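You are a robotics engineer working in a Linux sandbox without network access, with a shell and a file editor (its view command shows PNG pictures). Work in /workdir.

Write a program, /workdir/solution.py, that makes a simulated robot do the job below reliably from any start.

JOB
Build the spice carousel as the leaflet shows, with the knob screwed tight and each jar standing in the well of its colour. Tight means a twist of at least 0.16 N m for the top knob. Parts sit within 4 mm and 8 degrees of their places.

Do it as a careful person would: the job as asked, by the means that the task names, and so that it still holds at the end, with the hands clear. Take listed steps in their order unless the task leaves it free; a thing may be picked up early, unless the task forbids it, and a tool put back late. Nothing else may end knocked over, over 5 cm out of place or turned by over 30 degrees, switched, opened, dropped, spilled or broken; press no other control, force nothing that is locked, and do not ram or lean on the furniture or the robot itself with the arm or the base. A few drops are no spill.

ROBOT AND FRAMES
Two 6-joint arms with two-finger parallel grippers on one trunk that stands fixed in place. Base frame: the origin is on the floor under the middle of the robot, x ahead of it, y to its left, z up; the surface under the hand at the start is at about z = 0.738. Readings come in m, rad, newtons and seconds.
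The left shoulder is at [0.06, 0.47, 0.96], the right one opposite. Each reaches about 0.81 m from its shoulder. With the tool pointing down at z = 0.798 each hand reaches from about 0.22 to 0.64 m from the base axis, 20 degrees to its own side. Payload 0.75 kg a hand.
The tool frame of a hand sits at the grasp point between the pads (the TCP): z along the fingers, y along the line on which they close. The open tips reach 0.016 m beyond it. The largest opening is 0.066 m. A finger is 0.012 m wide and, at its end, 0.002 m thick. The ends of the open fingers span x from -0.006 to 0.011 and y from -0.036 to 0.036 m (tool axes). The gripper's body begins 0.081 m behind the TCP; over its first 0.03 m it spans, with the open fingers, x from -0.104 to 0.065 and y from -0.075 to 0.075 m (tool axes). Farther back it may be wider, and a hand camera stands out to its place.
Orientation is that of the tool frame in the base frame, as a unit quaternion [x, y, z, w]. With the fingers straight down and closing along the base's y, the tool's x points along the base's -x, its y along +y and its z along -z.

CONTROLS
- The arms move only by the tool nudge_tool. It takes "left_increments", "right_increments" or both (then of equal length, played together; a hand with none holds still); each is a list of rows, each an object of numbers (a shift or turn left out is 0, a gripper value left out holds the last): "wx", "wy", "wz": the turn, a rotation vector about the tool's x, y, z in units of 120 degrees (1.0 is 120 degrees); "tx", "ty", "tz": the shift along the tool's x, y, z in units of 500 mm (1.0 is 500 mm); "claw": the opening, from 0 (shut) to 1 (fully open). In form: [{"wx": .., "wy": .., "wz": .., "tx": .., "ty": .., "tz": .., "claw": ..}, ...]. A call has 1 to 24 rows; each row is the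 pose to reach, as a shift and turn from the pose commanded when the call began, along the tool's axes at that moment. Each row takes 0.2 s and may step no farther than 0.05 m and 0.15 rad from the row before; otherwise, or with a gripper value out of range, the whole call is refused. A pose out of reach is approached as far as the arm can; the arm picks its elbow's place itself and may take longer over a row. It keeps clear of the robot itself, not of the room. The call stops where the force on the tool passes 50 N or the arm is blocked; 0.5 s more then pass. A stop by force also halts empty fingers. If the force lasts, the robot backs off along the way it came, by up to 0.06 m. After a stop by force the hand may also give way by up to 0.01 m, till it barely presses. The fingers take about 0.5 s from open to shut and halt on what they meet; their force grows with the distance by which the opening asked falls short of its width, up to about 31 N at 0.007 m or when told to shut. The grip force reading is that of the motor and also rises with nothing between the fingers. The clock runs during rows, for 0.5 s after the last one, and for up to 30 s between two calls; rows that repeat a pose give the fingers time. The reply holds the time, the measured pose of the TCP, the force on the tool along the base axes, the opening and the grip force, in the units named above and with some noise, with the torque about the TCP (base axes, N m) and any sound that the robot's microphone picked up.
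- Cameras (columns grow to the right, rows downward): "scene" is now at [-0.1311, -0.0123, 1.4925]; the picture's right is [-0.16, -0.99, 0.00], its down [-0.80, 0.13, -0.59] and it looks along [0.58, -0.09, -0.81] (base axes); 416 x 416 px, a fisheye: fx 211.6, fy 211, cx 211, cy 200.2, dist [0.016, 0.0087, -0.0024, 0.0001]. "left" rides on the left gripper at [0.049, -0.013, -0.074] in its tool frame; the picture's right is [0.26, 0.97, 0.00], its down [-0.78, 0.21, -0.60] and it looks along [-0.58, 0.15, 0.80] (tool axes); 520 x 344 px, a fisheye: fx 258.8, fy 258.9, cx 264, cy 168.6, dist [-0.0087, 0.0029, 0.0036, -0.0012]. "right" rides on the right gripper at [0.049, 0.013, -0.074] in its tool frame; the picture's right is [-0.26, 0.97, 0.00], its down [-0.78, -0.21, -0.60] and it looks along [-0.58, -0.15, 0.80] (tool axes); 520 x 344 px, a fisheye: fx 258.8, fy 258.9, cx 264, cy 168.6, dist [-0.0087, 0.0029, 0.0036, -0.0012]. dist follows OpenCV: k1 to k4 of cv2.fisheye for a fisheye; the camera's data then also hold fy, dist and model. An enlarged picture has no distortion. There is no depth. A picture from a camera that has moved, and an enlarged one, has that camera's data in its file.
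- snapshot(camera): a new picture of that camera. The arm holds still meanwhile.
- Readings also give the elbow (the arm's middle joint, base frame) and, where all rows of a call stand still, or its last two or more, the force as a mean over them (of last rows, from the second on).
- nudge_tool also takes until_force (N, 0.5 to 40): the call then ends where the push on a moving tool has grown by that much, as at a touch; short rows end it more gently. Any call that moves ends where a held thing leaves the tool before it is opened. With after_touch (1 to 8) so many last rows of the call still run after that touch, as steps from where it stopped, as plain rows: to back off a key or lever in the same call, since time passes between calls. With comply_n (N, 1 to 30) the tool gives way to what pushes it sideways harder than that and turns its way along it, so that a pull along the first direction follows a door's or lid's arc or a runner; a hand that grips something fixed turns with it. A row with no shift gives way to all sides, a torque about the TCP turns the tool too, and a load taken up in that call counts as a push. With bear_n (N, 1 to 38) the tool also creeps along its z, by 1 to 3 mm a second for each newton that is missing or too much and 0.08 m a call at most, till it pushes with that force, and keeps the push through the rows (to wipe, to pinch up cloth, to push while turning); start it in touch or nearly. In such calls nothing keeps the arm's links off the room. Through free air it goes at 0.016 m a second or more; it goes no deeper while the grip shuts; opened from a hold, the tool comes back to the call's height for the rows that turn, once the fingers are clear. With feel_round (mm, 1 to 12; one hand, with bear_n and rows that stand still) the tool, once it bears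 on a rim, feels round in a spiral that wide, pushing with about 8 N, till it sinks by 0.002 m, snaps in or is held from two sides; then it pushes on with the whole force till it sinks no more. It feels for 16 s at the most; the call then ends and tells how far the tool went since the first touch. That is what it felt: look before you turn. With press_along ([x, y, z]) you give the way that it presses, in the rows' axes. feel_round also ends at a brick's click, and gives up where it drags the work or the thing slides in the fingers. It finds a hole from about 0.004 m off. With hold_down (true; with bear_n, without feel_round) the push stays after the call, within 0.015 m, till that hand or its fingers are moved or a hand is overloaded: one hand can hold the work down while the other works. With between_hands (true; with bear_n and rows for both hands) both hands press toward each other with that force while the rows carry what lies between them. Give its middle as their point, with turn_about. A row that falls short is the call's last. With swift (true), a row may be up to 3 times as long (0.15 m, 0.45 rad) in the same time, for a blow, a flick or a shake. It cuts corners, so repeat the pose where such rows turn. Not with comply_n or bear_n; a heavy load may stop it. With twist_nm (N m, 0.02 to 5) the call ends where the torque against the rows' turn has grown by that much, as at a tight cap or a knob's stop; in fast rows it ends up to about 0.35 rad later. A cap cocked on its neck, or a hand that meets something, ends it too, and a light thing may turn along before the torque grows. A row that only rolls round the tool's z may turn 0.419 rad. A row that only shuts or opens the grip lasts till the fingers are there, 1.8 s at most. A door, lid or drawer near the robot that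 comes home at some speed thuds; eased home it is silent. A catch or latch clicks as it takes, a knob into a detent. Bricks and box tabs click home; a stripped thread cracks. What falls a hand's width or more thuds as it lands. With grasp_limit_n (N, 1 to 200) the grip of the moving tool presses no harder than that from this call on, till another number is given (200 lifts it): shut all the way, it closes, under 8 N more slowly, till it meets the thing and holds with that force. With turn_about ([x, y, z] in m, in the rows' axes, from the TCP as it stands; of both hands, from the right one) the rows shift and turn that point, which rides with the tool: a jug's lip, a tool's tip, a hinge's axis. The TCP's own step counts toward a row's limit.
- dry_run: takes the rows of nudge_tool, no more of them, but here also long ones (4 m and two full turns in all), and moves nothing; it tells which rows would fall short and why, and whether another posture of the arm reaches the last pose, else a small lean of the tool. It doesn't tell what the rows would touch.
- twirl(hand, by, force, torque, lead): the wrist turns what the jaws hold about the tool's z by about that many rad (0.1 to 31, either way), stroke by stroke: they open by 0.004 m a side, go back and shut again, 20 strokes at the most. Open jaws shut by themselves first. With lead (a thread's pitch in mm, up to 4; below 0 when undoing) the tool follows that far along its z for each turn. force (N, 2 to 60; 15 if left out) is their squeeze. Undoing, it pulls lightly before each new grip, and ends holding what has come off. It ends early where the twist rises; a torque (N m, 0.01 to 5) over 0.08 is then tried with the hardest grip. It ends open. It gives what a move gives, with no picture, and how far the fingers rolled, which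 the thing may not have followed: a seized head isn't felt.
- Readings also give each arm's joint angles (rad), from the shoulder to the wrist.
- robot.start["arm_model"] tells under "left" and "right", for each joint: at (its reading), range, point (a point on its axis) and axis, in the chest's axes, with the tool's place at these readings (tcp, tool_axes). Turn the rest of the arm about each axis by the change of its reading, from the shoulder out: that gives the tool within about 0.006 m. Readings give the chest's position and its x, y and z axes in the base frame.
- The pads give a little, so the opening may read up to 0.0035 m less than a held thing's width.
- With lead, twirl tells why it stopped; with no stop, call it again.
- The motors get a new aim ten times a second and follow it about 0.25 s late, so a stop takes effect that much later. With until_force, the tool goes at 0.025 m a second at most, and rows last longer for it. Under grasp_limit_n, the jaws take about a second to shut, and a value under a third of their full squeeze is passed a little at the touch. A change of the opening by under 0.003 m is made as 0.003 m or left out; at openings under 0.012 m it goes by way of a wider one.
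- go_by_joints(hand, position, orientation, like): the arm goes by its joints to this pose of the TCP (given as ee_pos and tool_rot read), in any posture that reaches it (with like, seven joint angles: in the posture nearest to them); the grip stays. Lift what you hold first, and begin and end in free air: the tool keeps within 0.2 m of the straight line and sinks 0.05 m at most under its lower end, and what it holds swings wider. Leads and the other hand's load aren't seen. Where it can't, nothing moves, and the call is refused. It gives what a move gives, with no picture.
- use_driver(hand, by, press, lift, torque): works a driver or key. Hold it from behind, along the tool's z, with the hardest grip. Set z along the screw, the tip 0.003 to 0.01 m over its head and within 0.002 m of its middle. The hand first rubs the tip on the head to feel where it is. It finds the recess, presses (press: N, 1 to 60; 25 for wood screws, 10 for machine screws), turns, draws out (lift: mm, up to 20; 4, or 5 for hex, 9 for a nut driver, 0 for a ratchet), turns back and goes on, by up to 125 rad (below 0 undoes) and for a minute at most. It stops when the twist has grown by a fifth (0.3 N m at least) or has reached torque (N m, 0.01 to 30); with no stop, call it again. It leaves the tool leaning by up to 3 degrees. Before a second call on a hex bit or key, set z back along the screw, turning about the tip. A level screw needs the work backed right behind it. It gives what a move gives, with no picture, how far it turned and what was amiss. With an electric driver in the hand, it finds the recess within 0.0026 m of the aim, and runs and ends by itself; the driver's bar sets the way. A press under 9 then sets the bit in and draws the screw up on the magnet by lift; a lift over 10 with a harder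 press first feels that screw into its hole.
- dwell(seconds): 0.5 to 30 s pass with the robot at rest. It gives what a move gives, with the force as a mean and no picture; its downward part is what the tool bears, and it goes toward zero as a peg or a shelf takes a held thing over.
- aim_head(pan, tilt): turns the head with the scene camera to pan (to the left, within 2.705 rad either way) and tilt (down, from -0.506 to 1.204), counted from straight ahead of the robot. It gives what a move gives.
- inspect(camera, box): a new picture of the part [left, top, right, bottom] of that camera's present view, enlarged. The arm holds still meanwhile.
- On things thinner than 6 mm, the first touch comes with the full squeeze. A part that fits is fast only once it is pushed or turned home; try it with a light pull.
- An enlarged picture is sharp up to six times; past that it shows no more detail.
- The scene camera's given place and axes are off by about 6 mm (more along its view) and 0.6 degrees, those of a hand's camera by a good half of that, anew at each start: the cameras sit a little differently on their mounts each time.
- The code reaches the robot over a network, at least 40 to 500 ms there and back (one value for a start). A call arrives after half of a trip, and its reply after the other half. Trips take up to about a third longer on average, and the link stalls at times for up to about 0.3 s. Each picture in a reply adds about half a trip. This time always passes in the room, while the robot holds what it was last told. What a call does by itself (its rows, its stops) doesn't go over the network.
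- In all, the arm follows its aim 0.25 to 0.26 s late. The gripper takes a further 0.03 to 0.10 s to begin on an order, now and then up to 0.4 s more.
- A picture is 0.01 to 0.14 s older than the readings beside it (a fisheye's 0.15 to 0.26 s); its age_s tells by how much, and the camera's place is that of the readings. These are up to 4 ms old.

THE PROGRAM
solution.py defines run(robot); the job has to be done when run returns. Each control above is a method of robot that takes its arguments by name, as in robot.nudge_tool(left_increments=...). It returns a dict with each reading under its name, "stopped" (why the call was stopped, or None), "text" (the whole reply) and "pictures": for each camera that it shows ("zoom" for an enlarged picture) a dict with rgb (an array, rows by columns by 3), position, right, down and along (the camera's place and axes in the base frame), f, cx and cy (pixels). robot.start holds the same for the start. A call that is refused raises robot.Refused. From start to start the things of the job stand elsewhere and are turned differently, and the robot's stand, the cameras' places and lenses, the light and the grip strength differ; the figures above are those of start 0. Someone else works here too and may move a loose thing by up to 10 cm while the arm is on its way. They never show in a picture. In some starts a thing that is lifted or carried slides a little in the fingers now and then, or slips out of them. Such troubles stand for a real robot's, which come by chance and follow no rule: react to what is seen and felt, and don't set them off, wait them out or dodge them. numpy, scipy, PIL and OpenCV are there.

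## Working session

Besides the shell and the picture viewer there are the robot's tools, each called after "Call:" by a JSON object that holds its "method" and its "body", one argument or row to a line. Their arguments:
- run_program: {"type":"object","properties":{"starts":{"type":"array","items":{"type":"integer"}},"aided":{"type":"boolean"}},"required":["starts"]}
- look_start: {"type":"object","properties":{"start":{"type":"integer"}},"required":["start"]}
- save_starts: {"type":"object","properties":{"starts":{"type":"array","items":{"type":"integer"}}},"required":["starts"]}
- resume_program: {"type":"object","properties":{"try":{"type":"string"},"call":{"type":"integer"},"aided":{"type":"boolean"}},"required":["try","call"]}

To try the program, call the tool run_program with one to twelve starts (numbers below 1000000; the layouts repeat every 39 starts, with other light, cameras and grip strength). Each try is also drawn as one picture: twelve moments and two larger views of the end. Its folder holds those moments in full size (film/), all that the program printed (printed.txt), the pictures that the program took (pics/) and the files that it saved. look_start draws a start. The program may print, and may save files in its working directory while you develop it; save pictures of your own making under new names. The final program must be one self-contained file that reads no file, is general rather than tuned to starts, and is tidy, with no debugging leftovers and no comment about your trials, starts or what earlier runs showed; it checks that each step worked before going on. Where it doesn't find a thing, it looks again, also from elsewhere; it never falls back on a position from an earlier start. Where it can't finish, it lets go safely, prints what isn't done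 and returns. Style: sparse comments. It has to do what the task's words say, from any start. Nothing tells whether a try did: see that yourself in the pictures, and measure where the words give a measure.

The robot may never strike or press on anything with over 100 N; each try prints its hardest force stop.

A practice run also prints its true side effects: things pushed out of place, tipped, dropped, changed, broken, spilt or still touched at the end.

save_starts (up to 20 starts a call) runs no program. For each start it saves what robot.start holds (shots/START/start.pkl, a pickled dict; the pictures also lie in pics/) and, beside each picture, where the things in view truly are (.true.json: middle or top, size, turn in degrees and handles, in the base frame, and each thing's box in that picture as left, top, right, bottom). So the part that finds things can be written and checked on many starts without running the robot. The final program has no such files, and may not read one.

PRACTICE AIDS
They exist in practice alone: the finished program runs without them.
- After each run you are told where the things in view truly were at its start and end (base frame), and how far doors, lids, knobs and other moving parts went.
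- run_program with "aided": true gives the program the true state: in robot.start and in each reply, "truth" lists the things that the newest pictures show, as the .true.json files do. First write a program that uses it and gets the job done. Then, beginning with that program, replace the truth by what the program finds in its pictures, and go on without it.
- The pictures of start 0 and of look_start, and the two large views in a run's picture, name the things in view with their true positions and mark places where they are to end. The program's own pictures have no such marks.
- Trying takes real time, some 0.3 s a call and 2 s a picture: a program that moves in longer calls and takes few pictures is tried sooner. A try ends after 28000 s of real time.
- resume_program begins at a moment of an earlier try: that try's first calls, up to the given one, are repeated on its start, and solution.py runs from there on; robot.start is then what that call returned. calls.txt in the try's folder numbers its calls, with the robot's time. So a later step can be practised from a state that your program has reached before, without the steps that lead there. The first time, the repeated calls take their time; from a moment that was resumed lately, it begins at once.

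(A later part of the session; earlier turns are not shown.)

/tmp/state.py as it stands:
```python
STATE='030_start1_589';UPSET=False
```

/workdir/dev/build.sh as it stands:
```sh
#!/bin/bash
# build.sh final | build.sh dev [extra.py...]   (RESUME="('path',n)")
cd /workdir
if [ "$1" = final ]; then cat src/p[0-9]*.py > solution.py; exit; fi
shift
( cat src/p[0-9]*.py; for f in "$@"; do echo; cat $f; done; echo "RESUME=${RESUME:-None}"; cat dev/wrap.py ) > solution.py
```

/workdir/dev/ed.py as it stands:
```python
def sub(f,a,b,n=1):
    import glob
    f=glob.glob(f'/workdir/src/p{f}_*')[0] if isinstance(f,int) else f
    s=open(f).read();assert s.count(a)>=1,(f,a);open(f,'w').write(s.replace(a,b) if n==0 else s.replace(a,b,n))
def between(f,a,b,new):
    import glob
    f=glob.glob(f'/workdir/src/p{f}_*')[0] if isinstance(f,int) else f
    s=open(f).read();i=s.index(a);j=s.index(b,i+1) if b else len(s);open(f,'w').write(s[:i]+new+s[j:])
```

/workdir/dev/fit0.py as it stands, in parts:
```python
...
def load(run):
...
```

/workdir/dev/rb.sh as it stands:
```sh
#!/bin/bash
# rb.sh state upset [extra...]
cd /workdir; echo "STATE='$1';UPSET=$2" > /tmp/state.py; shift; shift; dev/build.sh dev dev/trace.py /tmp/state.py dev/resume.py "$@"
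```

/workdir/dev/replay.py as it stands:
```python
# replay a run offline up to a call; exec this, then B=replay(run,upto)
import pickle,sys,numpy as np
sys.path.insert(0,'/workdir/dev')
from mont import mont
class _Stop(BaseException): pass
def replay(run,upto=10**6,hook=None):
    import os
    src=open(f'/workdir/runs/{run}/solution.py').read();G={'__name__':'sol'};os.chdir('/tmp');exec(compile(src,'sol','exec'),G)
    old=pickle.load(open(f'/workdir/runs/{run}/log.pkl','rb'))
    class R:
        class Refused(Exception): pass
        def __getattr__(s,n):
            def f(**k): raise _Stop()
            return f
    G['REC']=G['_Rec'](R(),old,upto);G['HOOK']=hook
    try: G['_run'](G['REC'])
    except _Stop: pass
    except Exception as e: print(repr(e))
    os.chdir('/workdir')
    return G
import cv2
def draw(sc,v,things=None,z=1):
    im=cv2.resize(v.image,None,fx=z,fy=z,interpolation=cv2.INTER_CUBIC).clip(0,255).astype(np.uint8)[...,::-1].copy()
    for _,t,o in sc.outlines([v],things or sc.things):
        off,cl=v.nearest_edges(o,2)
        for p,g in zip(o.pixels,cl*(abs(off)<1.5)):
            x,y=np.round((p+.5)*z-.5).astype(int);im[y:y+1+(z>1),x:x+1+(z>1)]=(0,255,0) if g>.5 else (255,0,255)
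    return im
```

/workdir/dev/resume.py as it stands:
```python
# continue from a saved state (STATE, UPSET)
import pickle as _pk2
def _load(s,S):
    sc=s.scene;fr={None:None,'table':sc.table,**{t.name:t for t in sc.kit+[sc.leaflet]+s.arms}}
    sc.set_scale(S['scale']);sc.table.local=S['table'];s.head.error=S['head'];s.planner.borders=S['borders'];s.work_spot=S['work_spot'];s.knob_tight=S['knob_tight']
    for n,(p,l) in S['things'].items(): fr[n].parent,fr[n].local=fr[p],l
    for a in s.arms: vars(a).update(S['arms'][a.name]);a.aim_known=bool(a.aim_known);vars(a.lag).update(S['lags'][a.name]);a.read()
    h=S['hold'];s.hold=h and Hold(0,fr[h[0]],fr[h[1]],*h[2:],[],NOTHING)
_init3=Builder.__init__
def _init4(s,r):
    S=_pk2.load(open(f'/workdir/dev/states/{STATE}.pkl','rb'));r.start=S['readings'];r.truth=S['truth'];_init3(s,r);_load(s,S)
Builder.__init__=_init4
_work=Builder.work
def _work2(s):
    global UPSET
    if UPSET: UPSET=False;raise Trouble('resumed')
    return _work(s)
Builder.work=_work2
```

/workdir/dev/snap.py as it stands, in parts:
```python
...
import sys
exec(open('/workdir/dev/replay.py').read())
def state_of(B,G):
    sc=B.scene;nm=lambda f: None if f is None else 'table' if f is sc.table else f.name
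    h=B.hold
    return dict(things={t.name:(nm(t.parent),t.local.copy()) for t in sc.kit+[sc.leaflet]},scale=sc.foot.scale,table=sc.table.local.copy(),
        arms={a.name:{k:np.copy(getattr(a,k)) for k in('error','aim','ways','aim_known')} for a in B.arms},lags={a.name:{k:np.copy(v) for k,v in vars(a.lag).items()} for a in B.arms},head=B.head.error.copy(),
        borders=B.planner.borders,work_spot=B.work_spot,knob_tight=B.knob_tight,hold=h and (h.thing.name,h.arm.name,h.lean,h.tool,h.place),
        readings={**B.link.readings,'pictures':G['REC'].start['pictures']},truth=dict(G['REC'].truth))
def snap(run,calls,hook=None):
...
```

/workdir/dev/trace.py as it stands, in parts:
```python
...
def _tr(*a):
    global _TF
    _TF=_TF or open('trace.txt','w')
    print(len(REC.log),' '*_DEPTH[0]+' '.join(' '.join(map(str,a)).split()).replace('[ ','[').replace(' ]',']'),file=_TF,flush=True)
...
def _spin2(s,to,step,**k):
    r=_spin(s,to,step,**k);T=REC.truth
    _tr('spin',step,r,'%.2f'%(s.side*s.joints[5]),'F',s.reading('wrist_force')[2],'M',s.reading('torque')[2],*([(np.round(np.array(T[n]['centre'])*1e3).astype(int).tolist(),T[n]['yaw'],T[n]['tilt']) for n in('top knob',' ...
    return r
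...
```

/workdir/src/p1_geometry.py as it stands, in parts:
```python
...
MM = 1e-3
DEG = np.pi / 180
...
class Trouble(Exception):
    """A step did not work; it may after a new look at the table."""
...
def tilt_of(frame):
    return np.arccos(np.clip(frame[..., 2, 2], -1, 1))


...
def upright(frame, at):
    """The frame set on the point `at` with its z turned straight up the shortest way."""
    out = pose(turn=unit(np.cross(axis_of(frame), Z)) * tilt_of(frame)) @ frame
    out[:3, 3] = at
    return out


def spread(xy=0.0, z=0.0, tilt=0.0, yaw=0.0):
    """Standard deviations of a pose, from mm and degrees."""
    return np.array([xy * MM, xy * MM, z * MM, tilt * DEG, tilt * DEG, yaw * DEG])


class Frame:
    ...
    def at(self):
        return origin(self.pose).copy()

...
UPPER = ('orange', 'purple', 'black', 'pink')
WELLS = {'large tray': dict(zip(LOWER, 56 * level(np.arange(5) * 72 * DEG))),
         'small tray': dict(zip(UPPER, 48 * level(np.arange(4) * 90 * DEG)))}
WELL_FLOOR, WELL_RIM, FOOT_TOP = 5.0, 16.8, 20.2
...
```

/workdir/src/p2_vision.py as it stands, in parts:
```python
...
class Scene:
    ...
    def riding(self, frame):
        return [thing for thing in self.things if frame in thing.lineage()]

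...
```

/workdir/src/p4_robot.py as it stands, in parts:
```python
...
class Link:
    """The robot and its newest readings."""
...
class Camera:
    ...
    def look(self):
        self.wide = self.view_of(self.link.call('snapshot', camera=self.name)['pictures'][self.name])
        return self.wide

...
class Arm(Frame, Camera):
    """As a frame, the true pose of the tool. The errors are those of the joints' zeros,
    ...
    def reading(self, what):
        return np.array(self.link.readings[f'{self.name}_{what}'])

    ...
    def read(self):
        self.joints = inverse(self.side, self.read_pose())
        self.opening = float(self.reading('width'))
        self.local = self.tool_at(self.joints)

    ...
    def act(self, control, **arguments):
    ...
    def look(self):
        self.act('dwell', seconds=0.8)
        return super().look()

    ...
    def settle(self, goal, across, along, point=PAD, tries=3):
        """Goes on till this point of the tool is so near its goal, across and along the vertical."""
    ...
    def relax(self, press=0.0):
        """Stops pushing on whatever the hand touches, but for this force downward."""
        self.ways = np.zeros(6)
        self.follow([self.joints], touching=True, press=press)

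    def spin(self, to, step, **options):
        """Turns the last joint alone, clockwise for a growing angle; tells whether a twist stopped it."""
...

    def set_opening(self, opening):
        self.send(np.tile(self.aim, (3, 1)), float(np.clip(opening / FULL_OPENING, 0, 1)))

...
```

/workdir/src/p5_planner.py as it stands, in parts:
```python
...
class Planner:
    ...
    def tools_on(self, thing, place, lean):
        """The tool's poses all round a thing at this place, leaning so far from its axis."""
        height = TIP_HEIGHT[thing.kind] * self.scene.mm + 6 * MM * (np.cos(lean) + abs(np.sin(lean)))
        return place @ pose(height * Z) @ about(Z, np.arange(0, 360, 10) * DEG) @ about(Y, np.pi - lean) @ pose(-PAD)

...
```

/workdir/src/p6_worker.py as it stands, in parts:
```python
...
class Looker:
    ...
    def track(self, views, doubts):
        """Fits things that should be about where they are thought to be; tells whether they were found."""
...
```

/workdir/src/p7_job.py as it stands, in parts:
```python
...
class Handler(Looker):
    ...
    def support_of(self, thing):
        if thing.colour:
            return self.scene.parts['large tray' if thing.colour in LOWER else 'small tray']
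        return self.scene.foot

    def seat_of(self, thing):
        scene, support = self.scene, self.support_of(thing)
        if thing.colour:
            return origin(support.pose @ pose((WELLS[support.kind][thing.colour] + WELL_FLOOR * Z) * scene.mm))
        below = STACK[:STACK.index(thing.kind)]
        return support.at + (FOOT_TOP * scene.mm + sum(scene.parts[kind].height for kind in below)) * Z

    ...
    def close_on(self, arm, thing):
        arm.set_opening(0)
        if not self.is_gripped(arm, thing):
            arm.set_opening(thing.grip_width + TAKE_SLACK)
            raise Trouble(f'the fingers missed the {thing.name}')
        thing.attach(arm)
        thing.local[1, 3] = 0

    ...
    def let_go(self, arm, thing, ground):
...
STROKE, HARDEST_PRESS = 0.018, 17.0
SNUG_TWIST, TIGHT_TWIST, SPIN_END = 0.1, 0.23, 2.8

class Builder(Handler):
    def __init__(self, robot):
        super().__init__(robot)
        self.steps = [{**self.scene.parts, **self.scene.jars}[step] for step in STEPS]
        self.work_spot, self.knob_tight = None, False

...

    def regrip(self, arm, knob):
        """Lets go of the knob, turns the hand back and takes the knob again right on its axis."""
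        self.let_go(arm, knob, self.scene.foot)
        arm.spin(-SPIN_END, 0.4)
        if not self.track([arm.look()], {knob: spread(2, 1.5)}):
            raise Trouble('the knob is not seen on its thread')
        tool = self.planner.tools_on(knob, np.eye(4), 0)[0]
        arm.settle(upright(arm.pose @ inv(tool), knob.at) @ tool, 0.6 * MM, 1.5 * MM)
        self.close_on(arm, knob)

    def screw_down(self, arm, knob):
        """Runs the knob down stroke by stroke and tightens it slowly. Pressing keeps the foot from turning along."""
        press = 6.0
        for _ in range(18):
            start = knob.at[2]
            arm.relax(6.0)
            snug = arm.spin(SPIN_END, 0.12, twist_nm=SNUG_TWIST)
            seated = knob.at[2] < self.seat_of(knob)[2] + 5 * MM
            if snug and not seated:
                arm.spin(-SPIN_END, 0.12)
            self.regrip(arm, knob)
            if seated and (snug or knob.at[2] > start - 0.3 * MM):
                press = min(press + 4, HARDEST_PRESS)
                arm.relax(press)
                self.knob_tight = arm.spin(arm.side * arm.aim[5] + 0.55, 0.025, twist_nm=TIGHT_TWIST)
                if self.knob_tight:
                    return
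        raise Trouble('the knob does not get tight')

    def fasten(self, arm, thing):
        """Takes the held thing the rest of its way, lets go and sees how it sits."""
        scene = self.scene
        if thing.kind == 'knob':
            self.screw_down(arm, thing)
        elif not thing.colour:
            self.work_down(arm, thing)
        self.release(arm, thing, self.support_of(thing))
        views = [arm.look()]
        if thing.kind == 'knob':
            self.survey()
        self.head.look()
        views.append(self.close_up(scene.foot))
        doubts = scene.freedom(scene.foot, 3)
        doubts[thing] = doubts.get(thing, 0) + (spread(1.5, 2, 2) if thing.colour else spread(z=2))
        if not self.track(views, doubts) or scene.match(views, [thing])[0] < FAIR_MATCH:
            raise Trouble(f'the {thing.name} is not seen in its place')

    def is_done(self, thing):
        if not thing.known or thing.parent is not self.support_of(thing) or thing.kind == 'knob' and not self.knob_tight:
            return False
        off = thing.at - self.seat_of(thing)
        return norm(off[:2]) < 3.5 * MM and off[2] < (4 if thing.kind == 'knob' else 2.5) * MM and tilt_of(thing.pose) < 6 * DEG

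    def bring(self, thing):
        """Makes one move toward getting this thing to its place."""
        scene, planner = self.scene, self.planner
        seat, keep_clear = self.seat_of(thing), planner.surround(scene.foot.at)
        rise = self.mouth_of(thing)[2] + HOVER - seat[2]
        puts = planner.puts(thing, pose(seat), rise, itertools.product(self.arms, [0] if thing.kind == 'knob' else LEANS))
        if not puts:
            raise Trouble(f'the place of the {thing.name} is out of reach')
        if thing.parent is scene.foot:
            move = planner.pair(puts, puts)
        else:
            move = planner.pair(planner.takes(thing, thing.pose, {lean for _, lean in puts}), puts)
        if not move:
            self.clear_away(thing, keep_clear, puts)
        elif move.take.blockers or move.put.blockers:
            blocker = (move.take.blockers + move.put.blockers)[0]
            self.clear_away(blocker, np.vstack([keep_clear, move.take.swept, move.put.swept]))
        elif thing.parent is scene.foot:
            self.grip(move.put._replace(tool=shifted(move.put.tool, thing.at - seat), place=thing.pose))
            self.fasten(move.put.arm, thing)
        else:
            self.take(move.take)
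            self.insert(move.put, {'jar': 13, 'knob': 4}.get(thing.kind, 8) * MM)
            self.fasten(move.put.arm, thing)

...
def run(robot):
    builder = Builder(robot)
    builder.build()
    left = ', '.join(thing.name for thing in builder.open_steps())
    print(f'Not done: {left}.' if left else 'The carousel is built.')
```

View /workdir/runs/032_start1/film.png

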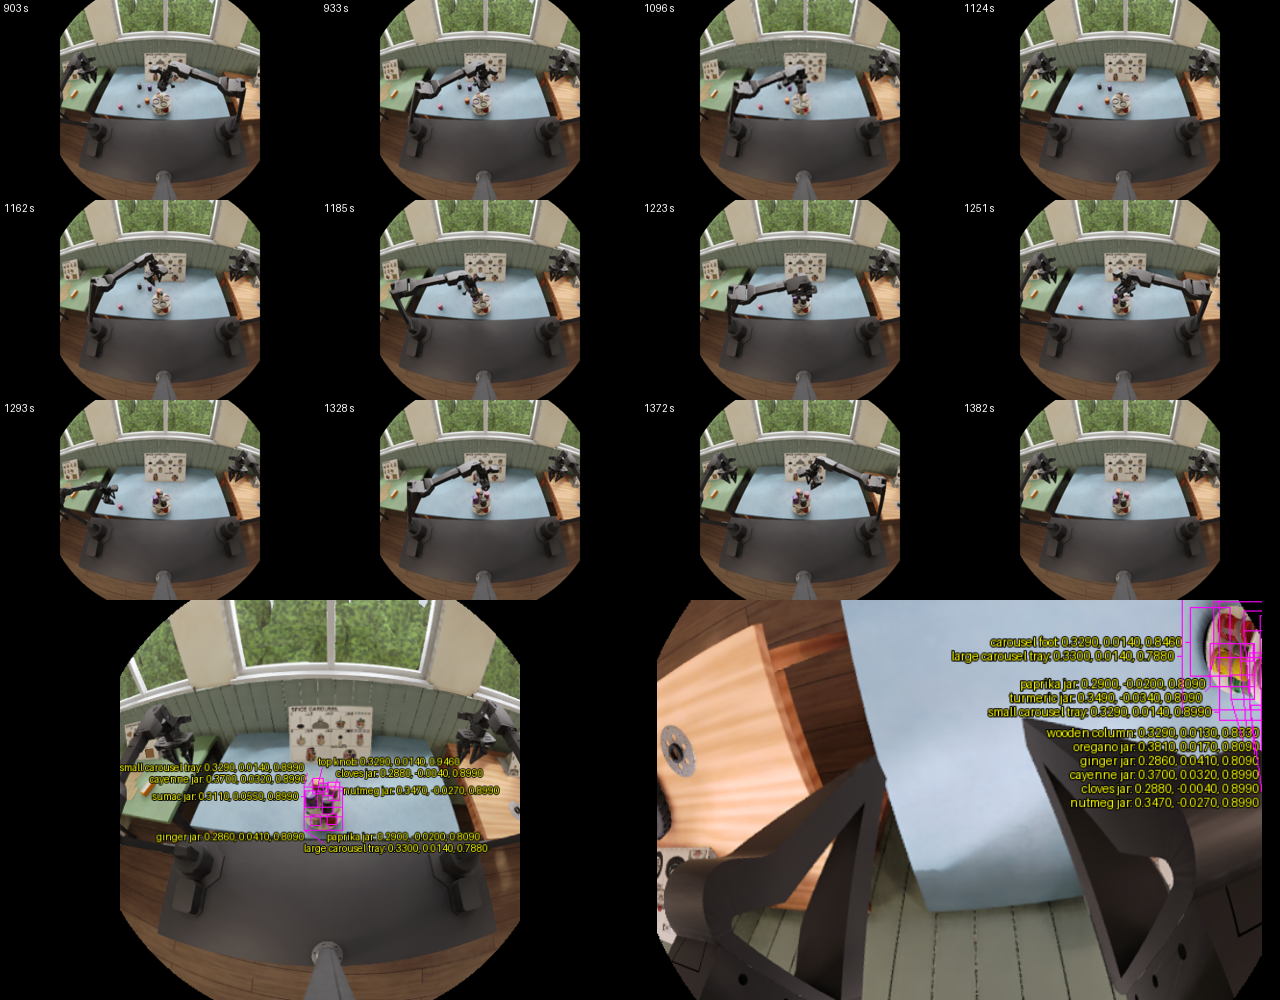

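```bash
cd /workdir; grep -v 'track s ok\|settle\|shut' runs/032_start1/trace.txt | cut -c1-190 | sed 's/large tray/LT/;s/small tray/ST/;s/ tilt 0.0//g' | head -70; grep review runs/032_start1/trace.txt | tail -1
```

```text
0 bring knob
0  grip knob left lean 0 at [0.341, 0.21, 0.745] cost 0.2
7   track l ok m 0.94 sh 1.0 ; knob [0.1 -0.9 0.] yaw 0.0 h 0.0 |T [-6.1 -1.1 0.] 0
10   track l ok m 0.88 sh 1.0 ; knob [-0.4 0.2 0.] yaw 0.0 h 0.0 |T [-6.5 -0.9 0.] 0
16  track l ok m 0.78 sh 0.9 ; knob [0.1 0.1 -1.2] yaw -0.0 tilt 0.2 h 23.9 |T [-6.4 -1.5 -1.1] 0
16  insert knob left lean 0 at [0.322, 0.011, 0.936] cost 1.1
22   track l ok m 0.71 sh 0.9 ; knob [0.5 -0.4 -0.5] yaw 0.0 tilt 0.3 h 218.8 |T [-5.7 -2.9 -1.2] 0
22   track l ok m 0.79 sh 0.7 ; foot [0.5 -0.9 0.] yaw 0.0 h -0.0 |T [-6.6 -2.2 0.6] 0 ; LT [0.5 -0.9 0.] yaw -0.0 h 29.2 |T [-7.6 -2.2 2.] 0 ; ST [0.5 -0.9
31   slide [-1.5 -0.3 -0.7] F [0.4 0.5 4.] h 200.1 |T [-5.1 -2.8 -1.9] 0
31  screw_down left knob
33   spin 0.12 False 2.79 F 7.6 M 0.06 ([328, 12, 952], 54.0, 0) ([328, 12, 846], -94.0, 0)
36   spin 0.4 False -2.79 F 1.0 M 0.04 ([328, 12, 952], 54.0, 0) ([328, 12, 846], -94.0, 0)
38   track l ok m 0.74 sh 1.0 ; knob [1.3 -0.5 1.2] yaw -0.0 h 197.4 |T [-6. -0.9 -0.6] 0
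44   spin 0.12 False 2.79 F 8.0 M 0.06 ([328, 12, 951], 94.0, 0) ([328, 12, 846], -94.0, 0)
47   spin 0.4 False -2.79 F -3.7 M 0.02 ([328, 12, 951], 94.0, 0) ([328, 12, 846], -94.0, 0)
49   track l ok m 0.81 sh 1.0 ; knob [-0.1 0.3 -0.1] yaw -0.0 h 196.2 |T [-6.3 -0.6 -0.8] 0
57   spin 0.12 False 2.79 F 11.6 M 0.06 ([329, 13, 949], 134.0, 0) ([329, 13, 846], -93.0, 0)
60   spin 0.4 False -2.79 F 2.7 M -0.02 ([329, 13, 949], 134.0, 0) ([329, 13, 846], -93.0, 0)
62   track l ok m 0.84 sh 1.0 ; knob [-0.4 0.6 -0.5] yaw 0.0 h 194.7 |T [-7.3 -0.8 -0.3] 0
70   spin 0.12 False 2.79 F 0.5 M 0.08 ([330, 13, 948], 174.0, 0) ([330, 13, 846], -94.0, 0)
73   spin 0.4 False -2.79 F -1.5 M 0.04 ([330, 13, 948], 174.0, 0) ([330, 13, 846], -94.0, 0)
75   track l ok m 0.83 sh 1.0 ; knob [0.8 -0.6 1.] yaw 0.0 h 194.4 |T [-6.3 -1.4 0.4] 0
83   spin 0.12 False 2.79 F 1.4 M 0.1 ([329, 14, 948], -146.0, 0) ([329, 13, 846], -95.0, 0)
86   spin 0.4 False -2.79 F 0.3 M 0.03 ([329, 13, 947], -146.0, 0) ([329, 13, 846], -95.0, 0)
88   track l ok m 0.86 sh 1.0 ; knob [-0.2 0.1 -0.2] yaw 0.0 h 193.0 |T [-6.4 -1.1 0.] 0
96   spin 0.12 False 2.79 F 1.6 M 0.05 ([329, 13, 946], -106.0, 0) ([329, 13, 846], -95.0, 0)
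99   spin 0.4 False -2.79 F -3.6 M 0.03 ([329, 13, 946], -106.0, 0) ([329, 13, 846], -95.0, 0)
101   track l ok m 0.74 sh 1.0 ; knob [0.1 0.8 -0.3] yaw 0.0 h 191.8 |T [-6.2 -0.8 -0.2] 0
108   spin 0.12 True -2.17 F -0.2 M -0.16 ([330, 14, 946], -142.0, 0) ([330, 14, 846], -94.0, 0)
111   spin 0.4 False -2.81 F 0.0 M -0.03 ([330, 13, 946], -142.0, 0) ([330, 13, 846], -93.0, 0)
113   track l ok m 0.83 sh 1.0 ; knob [-1.5 2.2 -7.5] yaw 0.0 h 191.9 |T [-6.9 -1.1 -0.1] 0
120   spin 0.025 True -2.49 F 0.1 M -0.01 ([330, 13, 946], -159.0, 0) ([330, 13, 846], -93.0, 0)
125  survey
137   review foo 0.72/8.7 bea 0.00/0.0 lar 0.78/2.5 col 0.00/0.0 sma 0.74/2.2 kno 0.41/4.0 red 0.51/1.0 yel 0.00/0.0 gre 0.00/0.0 blu 0.00/0.0 whi 0.80/0.9 ora 0.93/1.7 pur 0.93/2.0 bla 0.96
139  track l+s ok m 0.78 sh 5.0 ; foot [-0.1 -0.2 0.] yaw 0.0 h -0.0 |T [-7. -1.3 0.6] 0 ; LT [-0.1 -0.2 0.] yaw -0.1 h 29.2 |T [-8. -1.3 2.] 0 ; ST [-0.1 -
139 bring orange jar
139  grip orange jar left lean 14 at [0.377, 0.135, 0.745] cost 0.1
146   track l ok m 0.94 sh 1.0 ; orange jar [0.2 -1. 0.] yaw 0.0 h 0.0 |T [-6.3 -1.7 0.5] 0
149   track l ok m 0.91 sh 1.0 ; orange jar [-0.3 0.3 -0.] yaw 0.0 h 0.0 |T [-6.6 -1.4 0.5] 0
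156  track l ok m 0.90 sh 0.9 ; orange jar [0.2 -0.4 0.2] yaw 0.0 tilt 0.5 h 23.8 |T [-7.2 -1.5 0.3] 0
156  insert orange jar left lean 14 at [0.364, 0.028, 0.867] cost 0.3
161   track l ok m 0.92 sh 0.9 ; orange jar [-0.3 0.4 0.6] yaw -0.0 tilt 0.4 h 151.4 |T [-7.1 -1.2 0.9] 0
161   track l ok m 0.82 sh 1.0 ; foot [0.1 -0.6 0.] yaw 0.0 h -0.0 |T [-6.9 -1.8 0.6] 0 ; LT [0.1 -0.6 0.] yaw 0.2 h 29.2 |T [-7.9 -1.8 2.] 0 ; ST [0.1 -0.6
164   slide [-1.4 0.8 -2.4] F [5. -5.2 10.2] h 122.9 |T [-6.5 -1.1 0.4] 1
171  track l+s ok m 0.81 sh 6.5 ; foot [-0.4 0.1 -0.] yaw 0.0 h -0.0 |T [-7.2 -1.8 0.6] 0 ; LT [-0.4 0.1 -0.] yaw -0.3 h 29.2 |T [-8.2 -1.8 2.] 0 ; ST [-0.4
171 bring purple jar
171  grip purple jar left lean 14 at [0.53, 0.124, 0.745] cost 0.1
177   track l ok m 0.88 sh 1.0 ; purple jar [0.5 -0. 0.] yaw 0.0 h 0.0 |T [-6.7 -1.7 0.5] 0
180   track l ok m 0.86 sh 1.0 ; purple jar [-0.1 -0. 0.] yaw 0.0 h 0.0 |T [-6.9 -1.7 0.5] 0
185  track l ok m 0.84 sh 0.9 ; purple jar [1.6 -1.7 -0.6] yaw 0.0 tilt 0.9 h 22.6 |T [-6.3 -1.6 -0.9] 0
185  insert purple jar left lean 14 at [0.308, 0.055, 0.867] cost 0.1
189   track l ok m 0.82 sh 0.9 ; purple jar [0.6 -0.6 0.1] yaw 0.0 tilt 1.0 h 147.8 |T [-6.1 -2.8 0.3] 0
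189   track l ok m 0.79 sh 1.7 ; foot [0.6 -0.9 0.] yaw 0.0 h -0.0 |T [-6.6 -2.6 0.6] 0 ; LT [0.6 -0.9 0.] yaw 0.3 h 29.2 |T [-7.6 -2.6 2.] 0 ; ST [0.6 -0.9
193   slide [-0.5 1.5 -3.] F [0.2 -0.6 5.5] h 123.4 |T [-6.5 -2.6 0.9] 1
200  track l+s ok m 0.75 sh 8.5 ; foot [-0.2 1. -0.] yaw 0.0 h -0.0 |T [-6.9 -1.6 0.6] 0 ; LT [-0.2 1. -0.] yaw -0.6 h 29.2 |T [-7.9 -1.6 2.] 0 ; ST [-0.2 1
200 bring black jar
200  grip black jar left lean 14 at [0.558, 0.229, 0.745] cost 0.1
206   track l ok m 0.93 sh 1.0 ; black jar [-0.2 0.5 0.] yaw -0.0 h 0.0 |T [-6.7 -1.3 0.5] 0
209   track l ok m 0.90 sh 1.0 ; black jar [0.1 0.1 0.] yaw -0.0 h 0.0 |T [-6.6 -1.2 0.5] 0
214  track l ok m 0.73 sh 0.9 ; black jar [0.2 -0.5 -0.] yaw 0.0 tilt 1.3 h 23.8 |T [-6.2 -1.4 0.3] 0
214  insert black jar left lean 14 at [0.279, -0.001, 0.867] cost 0.3
220   track l ok m 0.75 sh 0.8 ; black jar [-1.4 0.5 -2.6] yaw -0.0 tilt 1.9 h 144.5 |T [-7. -1.4 1.] 1
220   track l ok m 0.77 sh 2.3 ; foot [0.5 -0.4 0.] yaw 0.0 h -0.0 |T [-6.4 -2. 0.6] 0 ; LT [0.5 -0.4 0.] yaw 0.6 h 29.2 |T [-7.4 -2. 2.] 0 ; ST [0.5 -0.4 0
224   slide [-0.2 0.5 -2.9] F [1.9 -4.3 9.6] h 123.4 |T [-7.8 -0.8 0.9] 1
231  track l+s ok m 0.70 sh 8.0 ; foot [0. 0.5 0.] yaw 0.0 h -0.0 |T [-6.4 -1.5 0.6] 0 ; LT [0. 0.5 0.] yaw -0.5 h 29.2 |T [-7.4 -1.5 2.] 0 ; ST [0. 0.5 0.]
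231 bring black jar
231  grip black jar right lean 14 at [0.285, -0.003, 0.862] cost 0.1
237   track r ok m 0.66 sh 4.1 ; foot [-0.3 -1.1 -0.] yaw 0.0 h -0.0 |T [-6.7 -2.6 0.6] 0 ; LT [-0.3 -1.1 -0.] yaw 0.6 h 29.2 |T [-7.7 -2.6 2.] 0 ; ST [-0.3
240   track r ok m 0.59 sh 3.8 ; foot [0.1 0.2 0.] yaw 0.0 h -0.0 |T [-6.6 -2.4 0.6] 0 ; LT [0.1 0.2 0.] yaw 0.2 h 29.2 |T [-7.6 -2.4 2.] 0 ; ST [0.1 0.2 0.
246  track r ok m 0.78 sh 0.9 ; black jar [-2.1 -0.2 3.9] yaw 0.0 tilt 1.2 h 146.4 |T [-5.9 -0.2 -1.] 0
335  review foo 0.78/19.7 bea 0.00/0.0 lar 0.77/2.5 col 0.00/0.0 sma 0.79/13.1 kno 0.75/4.0 red 0.57/1.0 yel 0.00/0.0 gre 0.00/0.0 blu 0.00/0.0 whi 0.77/0.9 ora 0.66/2.6 pur 0.87/2.8 bla 0.79/3.0 pin 0.89/3.6
```

```bash
cd /workdir && grep 'track .+s' runs/032_start1/trace.txt | sed 's/ ; foot.*; / ; /' | cut -c1-150; grep -h 'track .+s' runs/030_start1/trace.txt | sed 's/ ; foot.*; / ; /' | cut -c1-150
cat > dev/x5.py <<'EOF'
_sd=Builder.screw_down
def _screw(s,arm,knob):
    _sd(s,arm,knob)
    s.regrip(arm,knob);arm.relax(15)
    for k in range(16):
        arm.spin(arm.side*arm.aim[5]+0.008,0.01);arm.act('dwell',seconds=2.0);_tr('proof','%.4f %.4f'%(arm.joints[5],arm.aim[5]),arm.reading('torque')[2])
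    raise RuntimeError('end')
Builder.screw_down=_screw
EOF
dev/rb.sh 030_start1_589 False dev/x5.py
cat > /tmp/v.py <<'EOF'
exec(open('/workdir/dev/replay.py').read())
import types
ims=[]
def hook(s,views,doubts):
    if len(s.link.robot.log) in (231,):
        for v in views: ims.append(draw(s.scene,v,s.scene.riding(s.scene.foot),2 if v.size[0]<600 else 1))
G=replay('032_start1',232,hook)
h=max(i.shape[0] for i in ims)
cv2.imwrite('/tmp/m.png',np.hstack([np.pad(i,((0,h-i.shape[0]),(0,0),(0,0))) for i in ims]))
EOF
python3 /tmp/v.py
```

```text
139  track l+s ok m 0.78 sh 5.0 ; knob [-0.1 -0.2 -3.] yaw 0.0 tilt 0.0 h 192.6 |T [-7. -1.3 0.6] 0
171  track l+s ok m 0.81 sh 6.5 ; orange jar [1.6 -1.4 0.] yaw -2.8 tilt 0.8 h 122.4 |T [-7.1 -1.2 -0.1] 0
200  track l+s ok m 0.75 sh 8.5 ; purple jar [-0.5 0.8 1.4] yaw -0.0 tilt 0.4 h 123.8 |T [-6.8 -1. 1.3] 0
231  track l+s ok m 0.70 sh 8.0 ; black jar [5.5 -1.2 -4.9] yaw 1.1 tilt 1.0 h 117.5 |T [-2.9 -1.2 -5.] 0
260  track r+s ok m 0.75 sh 7.7 ; black jar [-1.7 -0.1 -0.7] yaw 0.3 tilt 2.4 h 121.7 |T [-8.4 -1.1 -0.8] 0
293  track l+s ok m 0.75 sh 9.5 ; pink jar [1.9 -1.7 0.] yaw -1.5 tilt 2.0 h 122.4 |T [-5.7 -2. -0.1] 0
324  track r+s ok m 0.73 sh 11.6 ; pink jar [0.1 1.4 -0.] yaw 0.0 tilt 0.3 h 122.4 |T [-7.6 -1.4 -0.1] 0
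247  track r+s ok m 0.89 sh 3.5 ; bearing [-0.7 0.2 -0.5] yaw 0.0 tilt 0.0 h 19.7 |T [-7.2 -1.1 0.2] 0
307  track l+s ok m 0.61 sh 1.3 ; large tray [-0.1 0.7 0.2] yaw -0.1 tilt 0.0 h 29.2 |T [-7.3 -0.9 2.] 0
335  track l+s ok m 0.72 sh 2.8 ; red jar [0.3 -4. -0.7] yaw 2.1 tilt 3.2 h 33.2 |T [-7.7 -2.4 0.6] 0
366  track r+s ok m 0.69 sh 5.7 ; yellow jar [-1.1 2.6 -1.7] yaw -0.2 tilt 0.3 h 32.2 |T [-6.9 -0.5 -0.3] 0
401  track l+s ok m 0.77 sh 6.1 ; green jar [-1.3 -0.7 -1.1] yaw 0.2 tilt 0.5 h 32.8 |T [-6.8 -1.1 0.3] 0
431  track l+s ok m 0.73 sh 8.6 ; blue jar [-0.6 -0.4 -0.1] yaw 0.4 tilt 0.4 h 33.8 |T [-6.6 -1.2 1.4] 0
461  track r+s ok m 0.77 sh 5.7 ; white jar [1. 0.3 -0.7] yaw -0.0 tilt 0.4 h 33.1 |T [-6.9 -1.1 0.7] 0
515  track r+s ok m 0.68 sh 10.2 ; column [-3.1 1.9 -2.5] yaw -0.0 tilt 0.0 h 58.5 |T [-7.3 -0.9 -0.6] 0
589  track r+s ok m 0.75 sh 3.0 ; small tray [-0.9 -0.9 -1.2] yaw 0.4 tilt 0.0 h 117.7 |T [-7.1 -1.3 0.1] 0
```

View /tmp/m.png

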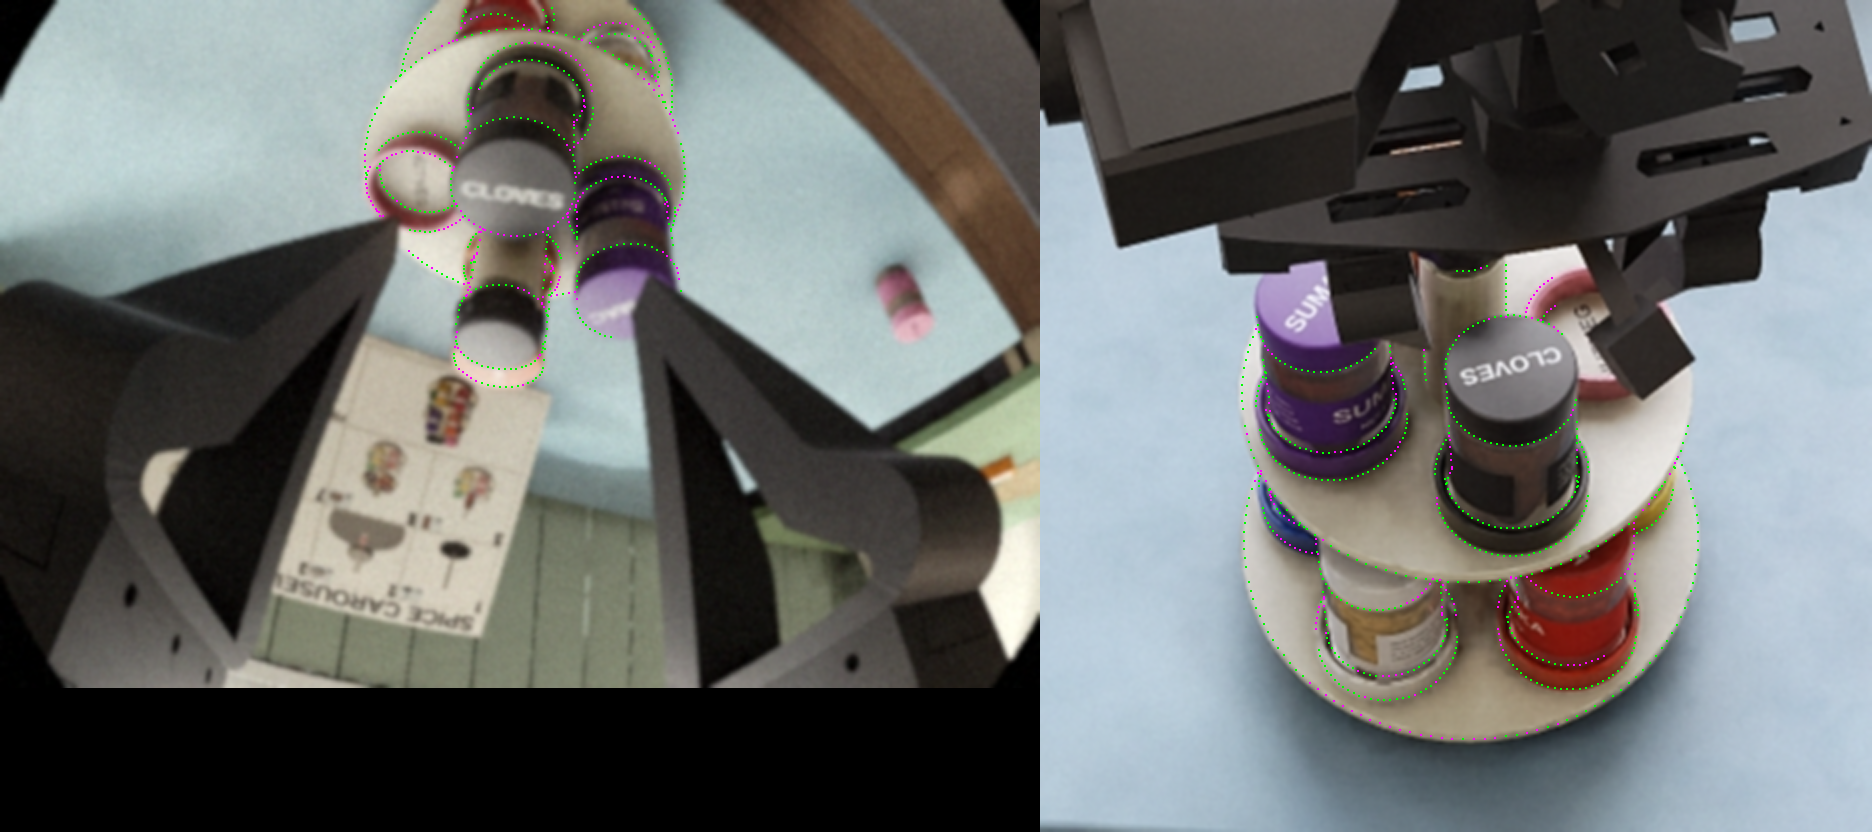

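Call:
{"method": "resume_program", "body": {
  "try": "030_start1",
  "call": 589,
  "aided": true
}}

```text
start 1: the program ran to its end; ended at 1164 s after 159 calls; force stops 0; side effects: carousel knob is still touched; picture: runs/033_start1/film.png
truly, at the start (base frame, m): carousel foot middle [0.429, 0.017, 0.846], turned -89.0 degrees; thrust bearing middle [0.356, -0.128, 0.749], turned -5.0 degrees; wooden column middle [0.454, -0.15, 0.774], turned 131.0 degrees; paprika jar middle [0.427, 0.228, 0.776], turned 166.0 degrees; turmeric jar middle [0.301, -0.367, 0.776], turned 144.0 degrees; oregano jar middle [0.332, 0.442, 0.776], turned -11.0 degrees; cumin jar middle [0.269, -0.161, 0.776], turned 26.0 degrees; ginger jar middle [0.566, -0.121, 0.776], turned 147.0 degrees; large carousel tray middle [0.601, 0.416, 0.76], turned -118.0 degrees; cayenne jar middle [0.315, 0.009, 0.776], turned -104.0 degrees; sumac jar middle [0.538, 0.126, 0.776], turned -13.0 degrees; cloves jar middle [0.564, 0.231, 0.776], turned 66.0 degrees; nutmeg jar middle [0.322, 0.373, 0.776], turned -107.0 degrees; small carousel tray middle [0.463, -0.267, 0.781], turned 83.0 degrees; top knob middle [0.347, 0.21, 0.754], turned -124.0 degrees; leaflet middle [0.746, -0.028, 0.877], turned -91.0 degrees
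truly, at the end (base frame, m): carousel foot middle [0.326, 0.015, 0.846], turned -93.0 degrees; wooden column middle [0.326, 0.014, 0.833], turned 123.0 degrees; paprika jar middle [0.288, -0.019, 0.809], turned -165.0 degrees; turmeric jar middle [0.347, -0.033, 0.809], turned 176.0 degrees; oregano jar middle [0.378, 0.02, 0.809], turned 17.0 degrees; ginger jar middle [0.282, 0.042, 0.809], turned 70.0 degrees; large carousel tray middle [0.327, 0.015, 0.788], turned -49.0 degrees; cayenne jar middle [0.383, 0.136, 0.776], turned -93.0 degrees; sumac jar middle [0.538, 0.126, 0.776], turned -13.0 degrees; cloves jar middle [0.564, 0.231, 0.776], turned 66.0 degrees; nutmeg jar middle [0.322, 0.373, 0.776], turned -107.0 degrees; small carousel tray middle [0.326, 0.014, 0.899], turned 111.0 degrees; top knob middle [0.326, 0.015, 0.946], turned -151.0 degrees; leaflet middle [0.746, -0.028, 0.877], turned -91.0 degrees
[('build', 1737), ('_work2', 1841), ('work', 1727), ('bring', 1707), ('fasten', 1664), ('_screw', 1850)] RuntimeError('end')
calls 159 cpu 2
```

```bash
cd /workdir && grep 'proof\|True' runs/033_start1/trace.txt | cut -c1-150; grep 'spin 0.01 ' runs/033_start1/trace.txt | awk '{print $13}' | tr '\n' ' '; python3 -c "
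import pickle,numpy as np
s,l=pickle.load(open('runs/032_start1/log.pkl','rb'))
for n in('dwell','nudge_tool'):
  a=np.array([e[2]['right_torque'][2] for e in l[10:200] if e[0]==n]);print(n,a.mean(),a.std())
"
```

```text
105   spin 0.12 True -2.09 F -0.2 M -0.2 ([328, 14, 946], -145.0, 0) ([328, 14, 846], -94.0, 0)
117   spin 0.025 True -2.74 F -7.0 M -0.03 ([328, 14, 946], -150.0, 0) ([328, 14, 846], -92.0, 0)
129  proof 2.7964 2.7956 0.0
131  proof 2.7931 2.7876 0.1
133  proof 2.7819 2.7796 0.09
135  proof 2.7770 2.7716 0.07
137  proof 2.7742 2.7636 0.14
139  proof 2.7702 2.7556 0.16
141  proof 2.7657 2.7476 0.19
143  proof 2.7572 2.7396 0.24
145  proof 2.7463 2.7316 0.17
147  proof 2.7387 2.7236 0.21
149  proof 2.7277 2.7156 0.23
151  proof 2.7235 2.7076 0.23
153  proof 2.7141 2.6996 0.24
155  proof 2.7049 2.6916 0.24
157  proof 2.6992 2.6836 0.25
159  proof 2.6907 2.6756 0.25
-149.0, -149.0, -150.0, -150.0, -150.0, -150.0, -150.0, -150.0, -150.0, -150.0, -150.0, -150.0, -151.0, -151.0, -151.0, -151.0, dwell -0.016999999999999998 0.020273134932713294
nudge_tool -0.016451612903225804 0.018280676753332562
```

```bash
cd /workdir && cat > /tmp/e.py <<'EOF'
exec(open('/workdir/dev/ed.py').read())
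sub(7,'SNUG_TWIST, TIGHT_TWIST, SPIN_END = 0.1, 0.23, 2.8','SNUG_TWIST, TIGHT_TWIST, SPIN_END = 0.1, 0.25, 2.8')
between(7,'    def regrip(','    def fasten(','''    def regrip(self, arm, knob):
        """Lets go of the knob, turns the hand back and takes the knob again right on its axis.
        Returns the twist that the empty hand reads."""
        self.let_go(arm, knob, self.scene.foot)
        arm.spin(-SPIN_END, 0.4)
        idle = arm.turn_on(0.06)
        if not self.track([arm.look()], {knob: spread(2, 1.5)}):
            raise Trouble('the knob is not seen on its thread')
        tool = self.planner.tools_on(knob, np.eye(4), 0)[0]
        arm.settle(upright(arm.pose @ inv(tool), knob.at) @ tool, 0.6 * MM, 1.5 * MM)
        self.close_on(arm, knob)
        return idle

    def tighten(self, arm, idle):
        """Turns on in small steps till the knob bears the twist, and returns the most that it bore."""
        arm.relax(HARDEST_PRESS)
        twists, most = [0, 0], 0.0
        while most < TIGHT_TWIST and len(twists) < 32:
            twists.append(arm.turn_on(0.025) - idle)
            most = max(most, np.mean(twists[-3:]))
        return most

    def screw_down(self, arm, knob):
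        """Runs the knob down stroke by stroke. Pressing on it keeps the foot from turning along."""
        idle, self.knob_twist = [], 0.0
        for _ in range(16):
            start = knob.at[2]
            arm.relax(6.0)
            snug = arm.spin(SPIN_END, 0.12, twist_nm=SNUG_TWIST)
            seated = knob.at[2] < self.seat_of(knob)[2] + 5 * MM
            if snug and not seated:
                arm.spin(-SPIN_END, 0.12)
            idle.append(self.regrip(arm, knob))
            if seated and (snug or len(idle) > 8):
                before, self.knob_twist = self.knob_twist, self.tighten(arm, np.mean(idle))
                if self.knob_twist > TIGHT_TWIST or min(before, self.knob_twist) > LEAST_TWIST:
                    return
        raise Trouble('the knob does not get tight')

''')
sub(7,'            start = knob.at[2]\n            arm.relax(6.0)','            arm.relax(6.0)')
sub(7,'SNUG_TWIST, TIGHT_TWIST, SPIN_END = 0.1, 0.25, 2.8','SNUG_TWIST, LEAST_TWIST, TIGHT_TWIST = 0.1, 0.18, 0.25\nSPIN_END = 2.8')
sub(7,'self.work_spot, self.knob_tight = None, False','self.work_spot, self.knob_twist = None, 0.0')
between(7,'    def is_done(','    def bring(','''    def is_done(self, thing):
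        if not thing.known or thing.parent is not self.support_of(thing):
            return False
        off = thing.at - self.seat_of(thing)
        if thing.kind == 'knob':
            return self.knob_twist > LEAST_TWIST and off[2] < 5 * MM
        return norm(off[:2]) < 3.5 * MM and off[2] < 2.5 * MM and tilt_of(thing.pose) < 6 * DEG

''')
sub(7,'spread(1.5, 2, 2) if thing.colour','spread(1.5, tilt=2) if thing.colour')
sub(7,"else 'The carousel is built.')","else f'The carousel is built; the knob took {builder.knob_twist:.2f} N m.')")
sub(4,'''    def set_opening(self''','''    def turn_on(self, by):
        """Turns clockwise a little, and returns the twist that the wrist then bears."""
        self.spin(self.side * self.aim[5] + by, 0.015)
        self.act('dwell', seconds=0.8)
        return self.reading('torque')[2]

    def set_opening(self''')
sub('dev/resume.py',"s.knob_tight=S['knob_tight']","s.knob_twist=S.get('knob_twist',0.0)")
sub('dev/snap.py',"knob_tight=B.knob_tight","knob_twist=getattr(B,'knob_twist',0.0)")
sub('dev/trace.py',"    _tr('spin',step","    if step>0.02 and step<0.3:_tr('spin',step")
EOF
python3 /tmp/e.py; cat >> dev/trace.py <<'EOF'
_turn_on=Arm.turn_on
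def _turn_on2(s,by):
    r=_turn_on(s,by);T=REC.truth
    _tr('turn_on',by,r,*([T[n]['yaw'] for n in('top knob','carousel foot')] if T else []));return r
Arm.turn_on=_turn_on2
_call=Link.call
def _call2(s,c,**k):
    r=_call(s,c,**k)
    for l in r['text'].split('\n'):
        if 'sound' in l or 'heard' in l or 'crack' in l or 'thud' in l: _tr('SOUND',l)
    return r
Link.call=_call2
EOF
cat > dev/x5.py <<'EOF'
_sd=Builder.screw_down
def _screw(s,arm,knob):
    _sd(s,arm,knob);_tr('done',s.knob_twist)
    s.regrip(arm,knob);arm.relax(32)
    for k in range(12): arm.turn_on(0.008)
    for k in range(18): arm.turn_on(0.05)
    raise RuntimeError('end')
Builder.screw_down=_screw
EOF
dev/rb.sh 030_start1_589 False dev/x5.py
```

```text
(no output)
```

Call:
{"method": "resume_program", "body": {
  "try": "030_start1",
  "call": 589,
  "aided": true
}}

```text
start 1: the program ran to its end; ended at 1233 s after 223 calls; force stops 0; side effects: carousel knob is still touched; picture: runs/034_start1/film.png
truly, at the start (base frame, m): carousel foot middle [0.429, 0.017, 0.846], turned -89.0 degrees; thrust bearing middle [0.356, -0.128, 0.749], turned -5.0 degrees; wooden column middle [0.454, -0.15, 0.774], turned 131.0 degrees; paprika jar middle [0.427, 0.228, 0.776], turned 166.0 degrees; turmeric jar middle [0.301, -0.367, 0.776], turned 144.0 degrees; oregano jar middle [0.332, 0.442, 0.776], turned -11.0 degrees; cumin jar middle [0.269, -0.161, 0.776], turned 26.0 degrees; ginger jar middle [0.566, -0.121, 0.776], turned 147.0 degrees; large carousel tray middle [0.601, 0.416, 0.76], turned -118.0 degrees; cayenne jar middle [0.315, 0.009, 0.776], turned -104.0 degrees; sumac jar middle [0.538, 0.126, 0.776], turned -13.0 degrees; cloves jar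 middle [0.564, 0.231, 0.776], turned 66.0 degrees; nutmeg jar middle [0.322, 0.373, 0.776], turned -107.0 degrees; small carousel tray middle [0.463, -0.267, 0.781], turned 83.0 degrees; top knob middle [0.347, 0.21, 0.754], turned -124.0 degrees; leaflet middle [0.746, -0.028, 0.877], turned -91.0 degrees
truly, at the end (base frame, m): carousel foot middle [0.318, 0.022, 0.846], turned -102.0 degrees; wooden column middle [0.318, 0.022, 0.833], turned 114.0 degrees; paprika jar middle [0.274, -0.005, 0.809], turned -174.0 degrees; turmeric jar middle [0.331, -0.028, 0.809], turned 167.0 degrees; oregano jar middle [0.369, 0.019, 0.809], turned 9.0 degrees; ginger jar middle [0.278, 0.056, 0.809], turned 61.0 degrees; large carousel tray middle [0.318, 0.022, 0.788], turned -58.0 degrees; cayenne jar middle [0.383, 0.136, 0.776], turned -93.0 degrees; sumac jar middle [0.538, 0.126, 0.776], turned -13.0 degrees; cloves jar middle [0.564, 0.231, 0.776], turned 66.0 degrees; nutmeg jar middle [0.322, 0.373, 0.776], turned -107.0 degrees; small carousel tray middle [0.317, 0.022, 0.899], turned 102.0 degrees; top knob middle [0.318, 0.022, 0.946], turned 139.0 degrees; leaflet middle [0.746, -0.028, 0.877], turned -91.0 degrees
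[('build', 1755), ('_work2', 1871), ('work', 1745), ('bring', 1725), ('fasten', 1680), ('_screw', 1880)] RuntimeError('end')
calls 223 cpu 3
```

```bash
cd /workdir && grep 'turn_on\|True\|done\|SOUND' runs/034_start1/trace.txt | sed 's/^[0-9]* *turn_on//' | tr '\n' '|'; python3 dev/snap.py 029_start0 456; tail -3 runs/029_start0/calls.txt | cut -c1-150
```

```text
 0.06 -0.01 54.0 -93.0| 0.06 -0.01 97.0 -93.0| 0.06 0.0 140.0 -93.0| 0.06 0.0 -177.0 -93.0| 0.06 0.04 -133.0 -93.0| 0.06 0.04 -91.0 -93.0|121   spin 0.12 True -0.92 F 0.5 M -0.12 ([328, 15, 946], 165.0, 0) ([328, 15, 846], -92.0, 0)| 0.06 0.02 166.0 -92.0| 0.025 0.04 165.0 -92.0| 0.025 0.04 164.0 -93.0| 0.025 0.24 163.0 -94.0| 0.025 0.16 161.0 -94.0| 0.025 0.23 160.0 -94.0| 0.025 0.25 159.0 -94.0| 0.025 0.26 158.0 -94.0| 0.025 0.29 156.0 -94.0|150  done 0.2552380952380952| 0.06 0.03 157.0 -94.0| 0.008 0.04 157.0 -94.0| 0.008 0.04 157.0 -94.0| 0.008 0.2 157.0 -94.0| 0.008 0.2 157.0 -94.0| 0.008 0.25 157.0 -94.0| 0.008 0.32 156.0 -94.0| 0.008 0.26 156.0 -94.0| 0.008 0.3 156.0 -94.0| 0.008 0.27 155.0 -94.0| 0.008 0.29 155.0 -94.0| 0.008 0.3 155.0 -94.0| 0.008 0.32 154.0 -94.0| 0.05 0.33 151.0 -94.0| 0.05 0.35 148.0 -94.0| 0.05 0.42 146.0 -94.0| 0.05 0.69 146.0 -95.0| 0.05 0.82 146.0 -95.0| 0.05 0.9 145.0 -96.0| 0.05 0.84 144.0 -97.0| 0.05 0.82 143.0 -98.0| 0.05 0.79 142.0 -99.0| 0.05 0.77 141.0 -99.0| 0.05 0.5 141.0 -100.0| 0.05 0.61 140.0 -100.0| 0.05 0.58 140.0 -101.0| 0.05 0.63 140.0 -101.0| 0.05 0.72 140.0 -101.0| 0.05 0.4 139.0 -102.0| 0.05 0.46 139.0 -102.0| 0.05 0.68 139.0 -102.0|Looking again, since the left arm stopped: stopped in row 5 (left hand): the held thing left the tool; the commanded pose is now the measured one.
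saved at end 456
454 755.5 s dwell
455 755.7 s snapshot
456 758.1 s nudge_tool
```

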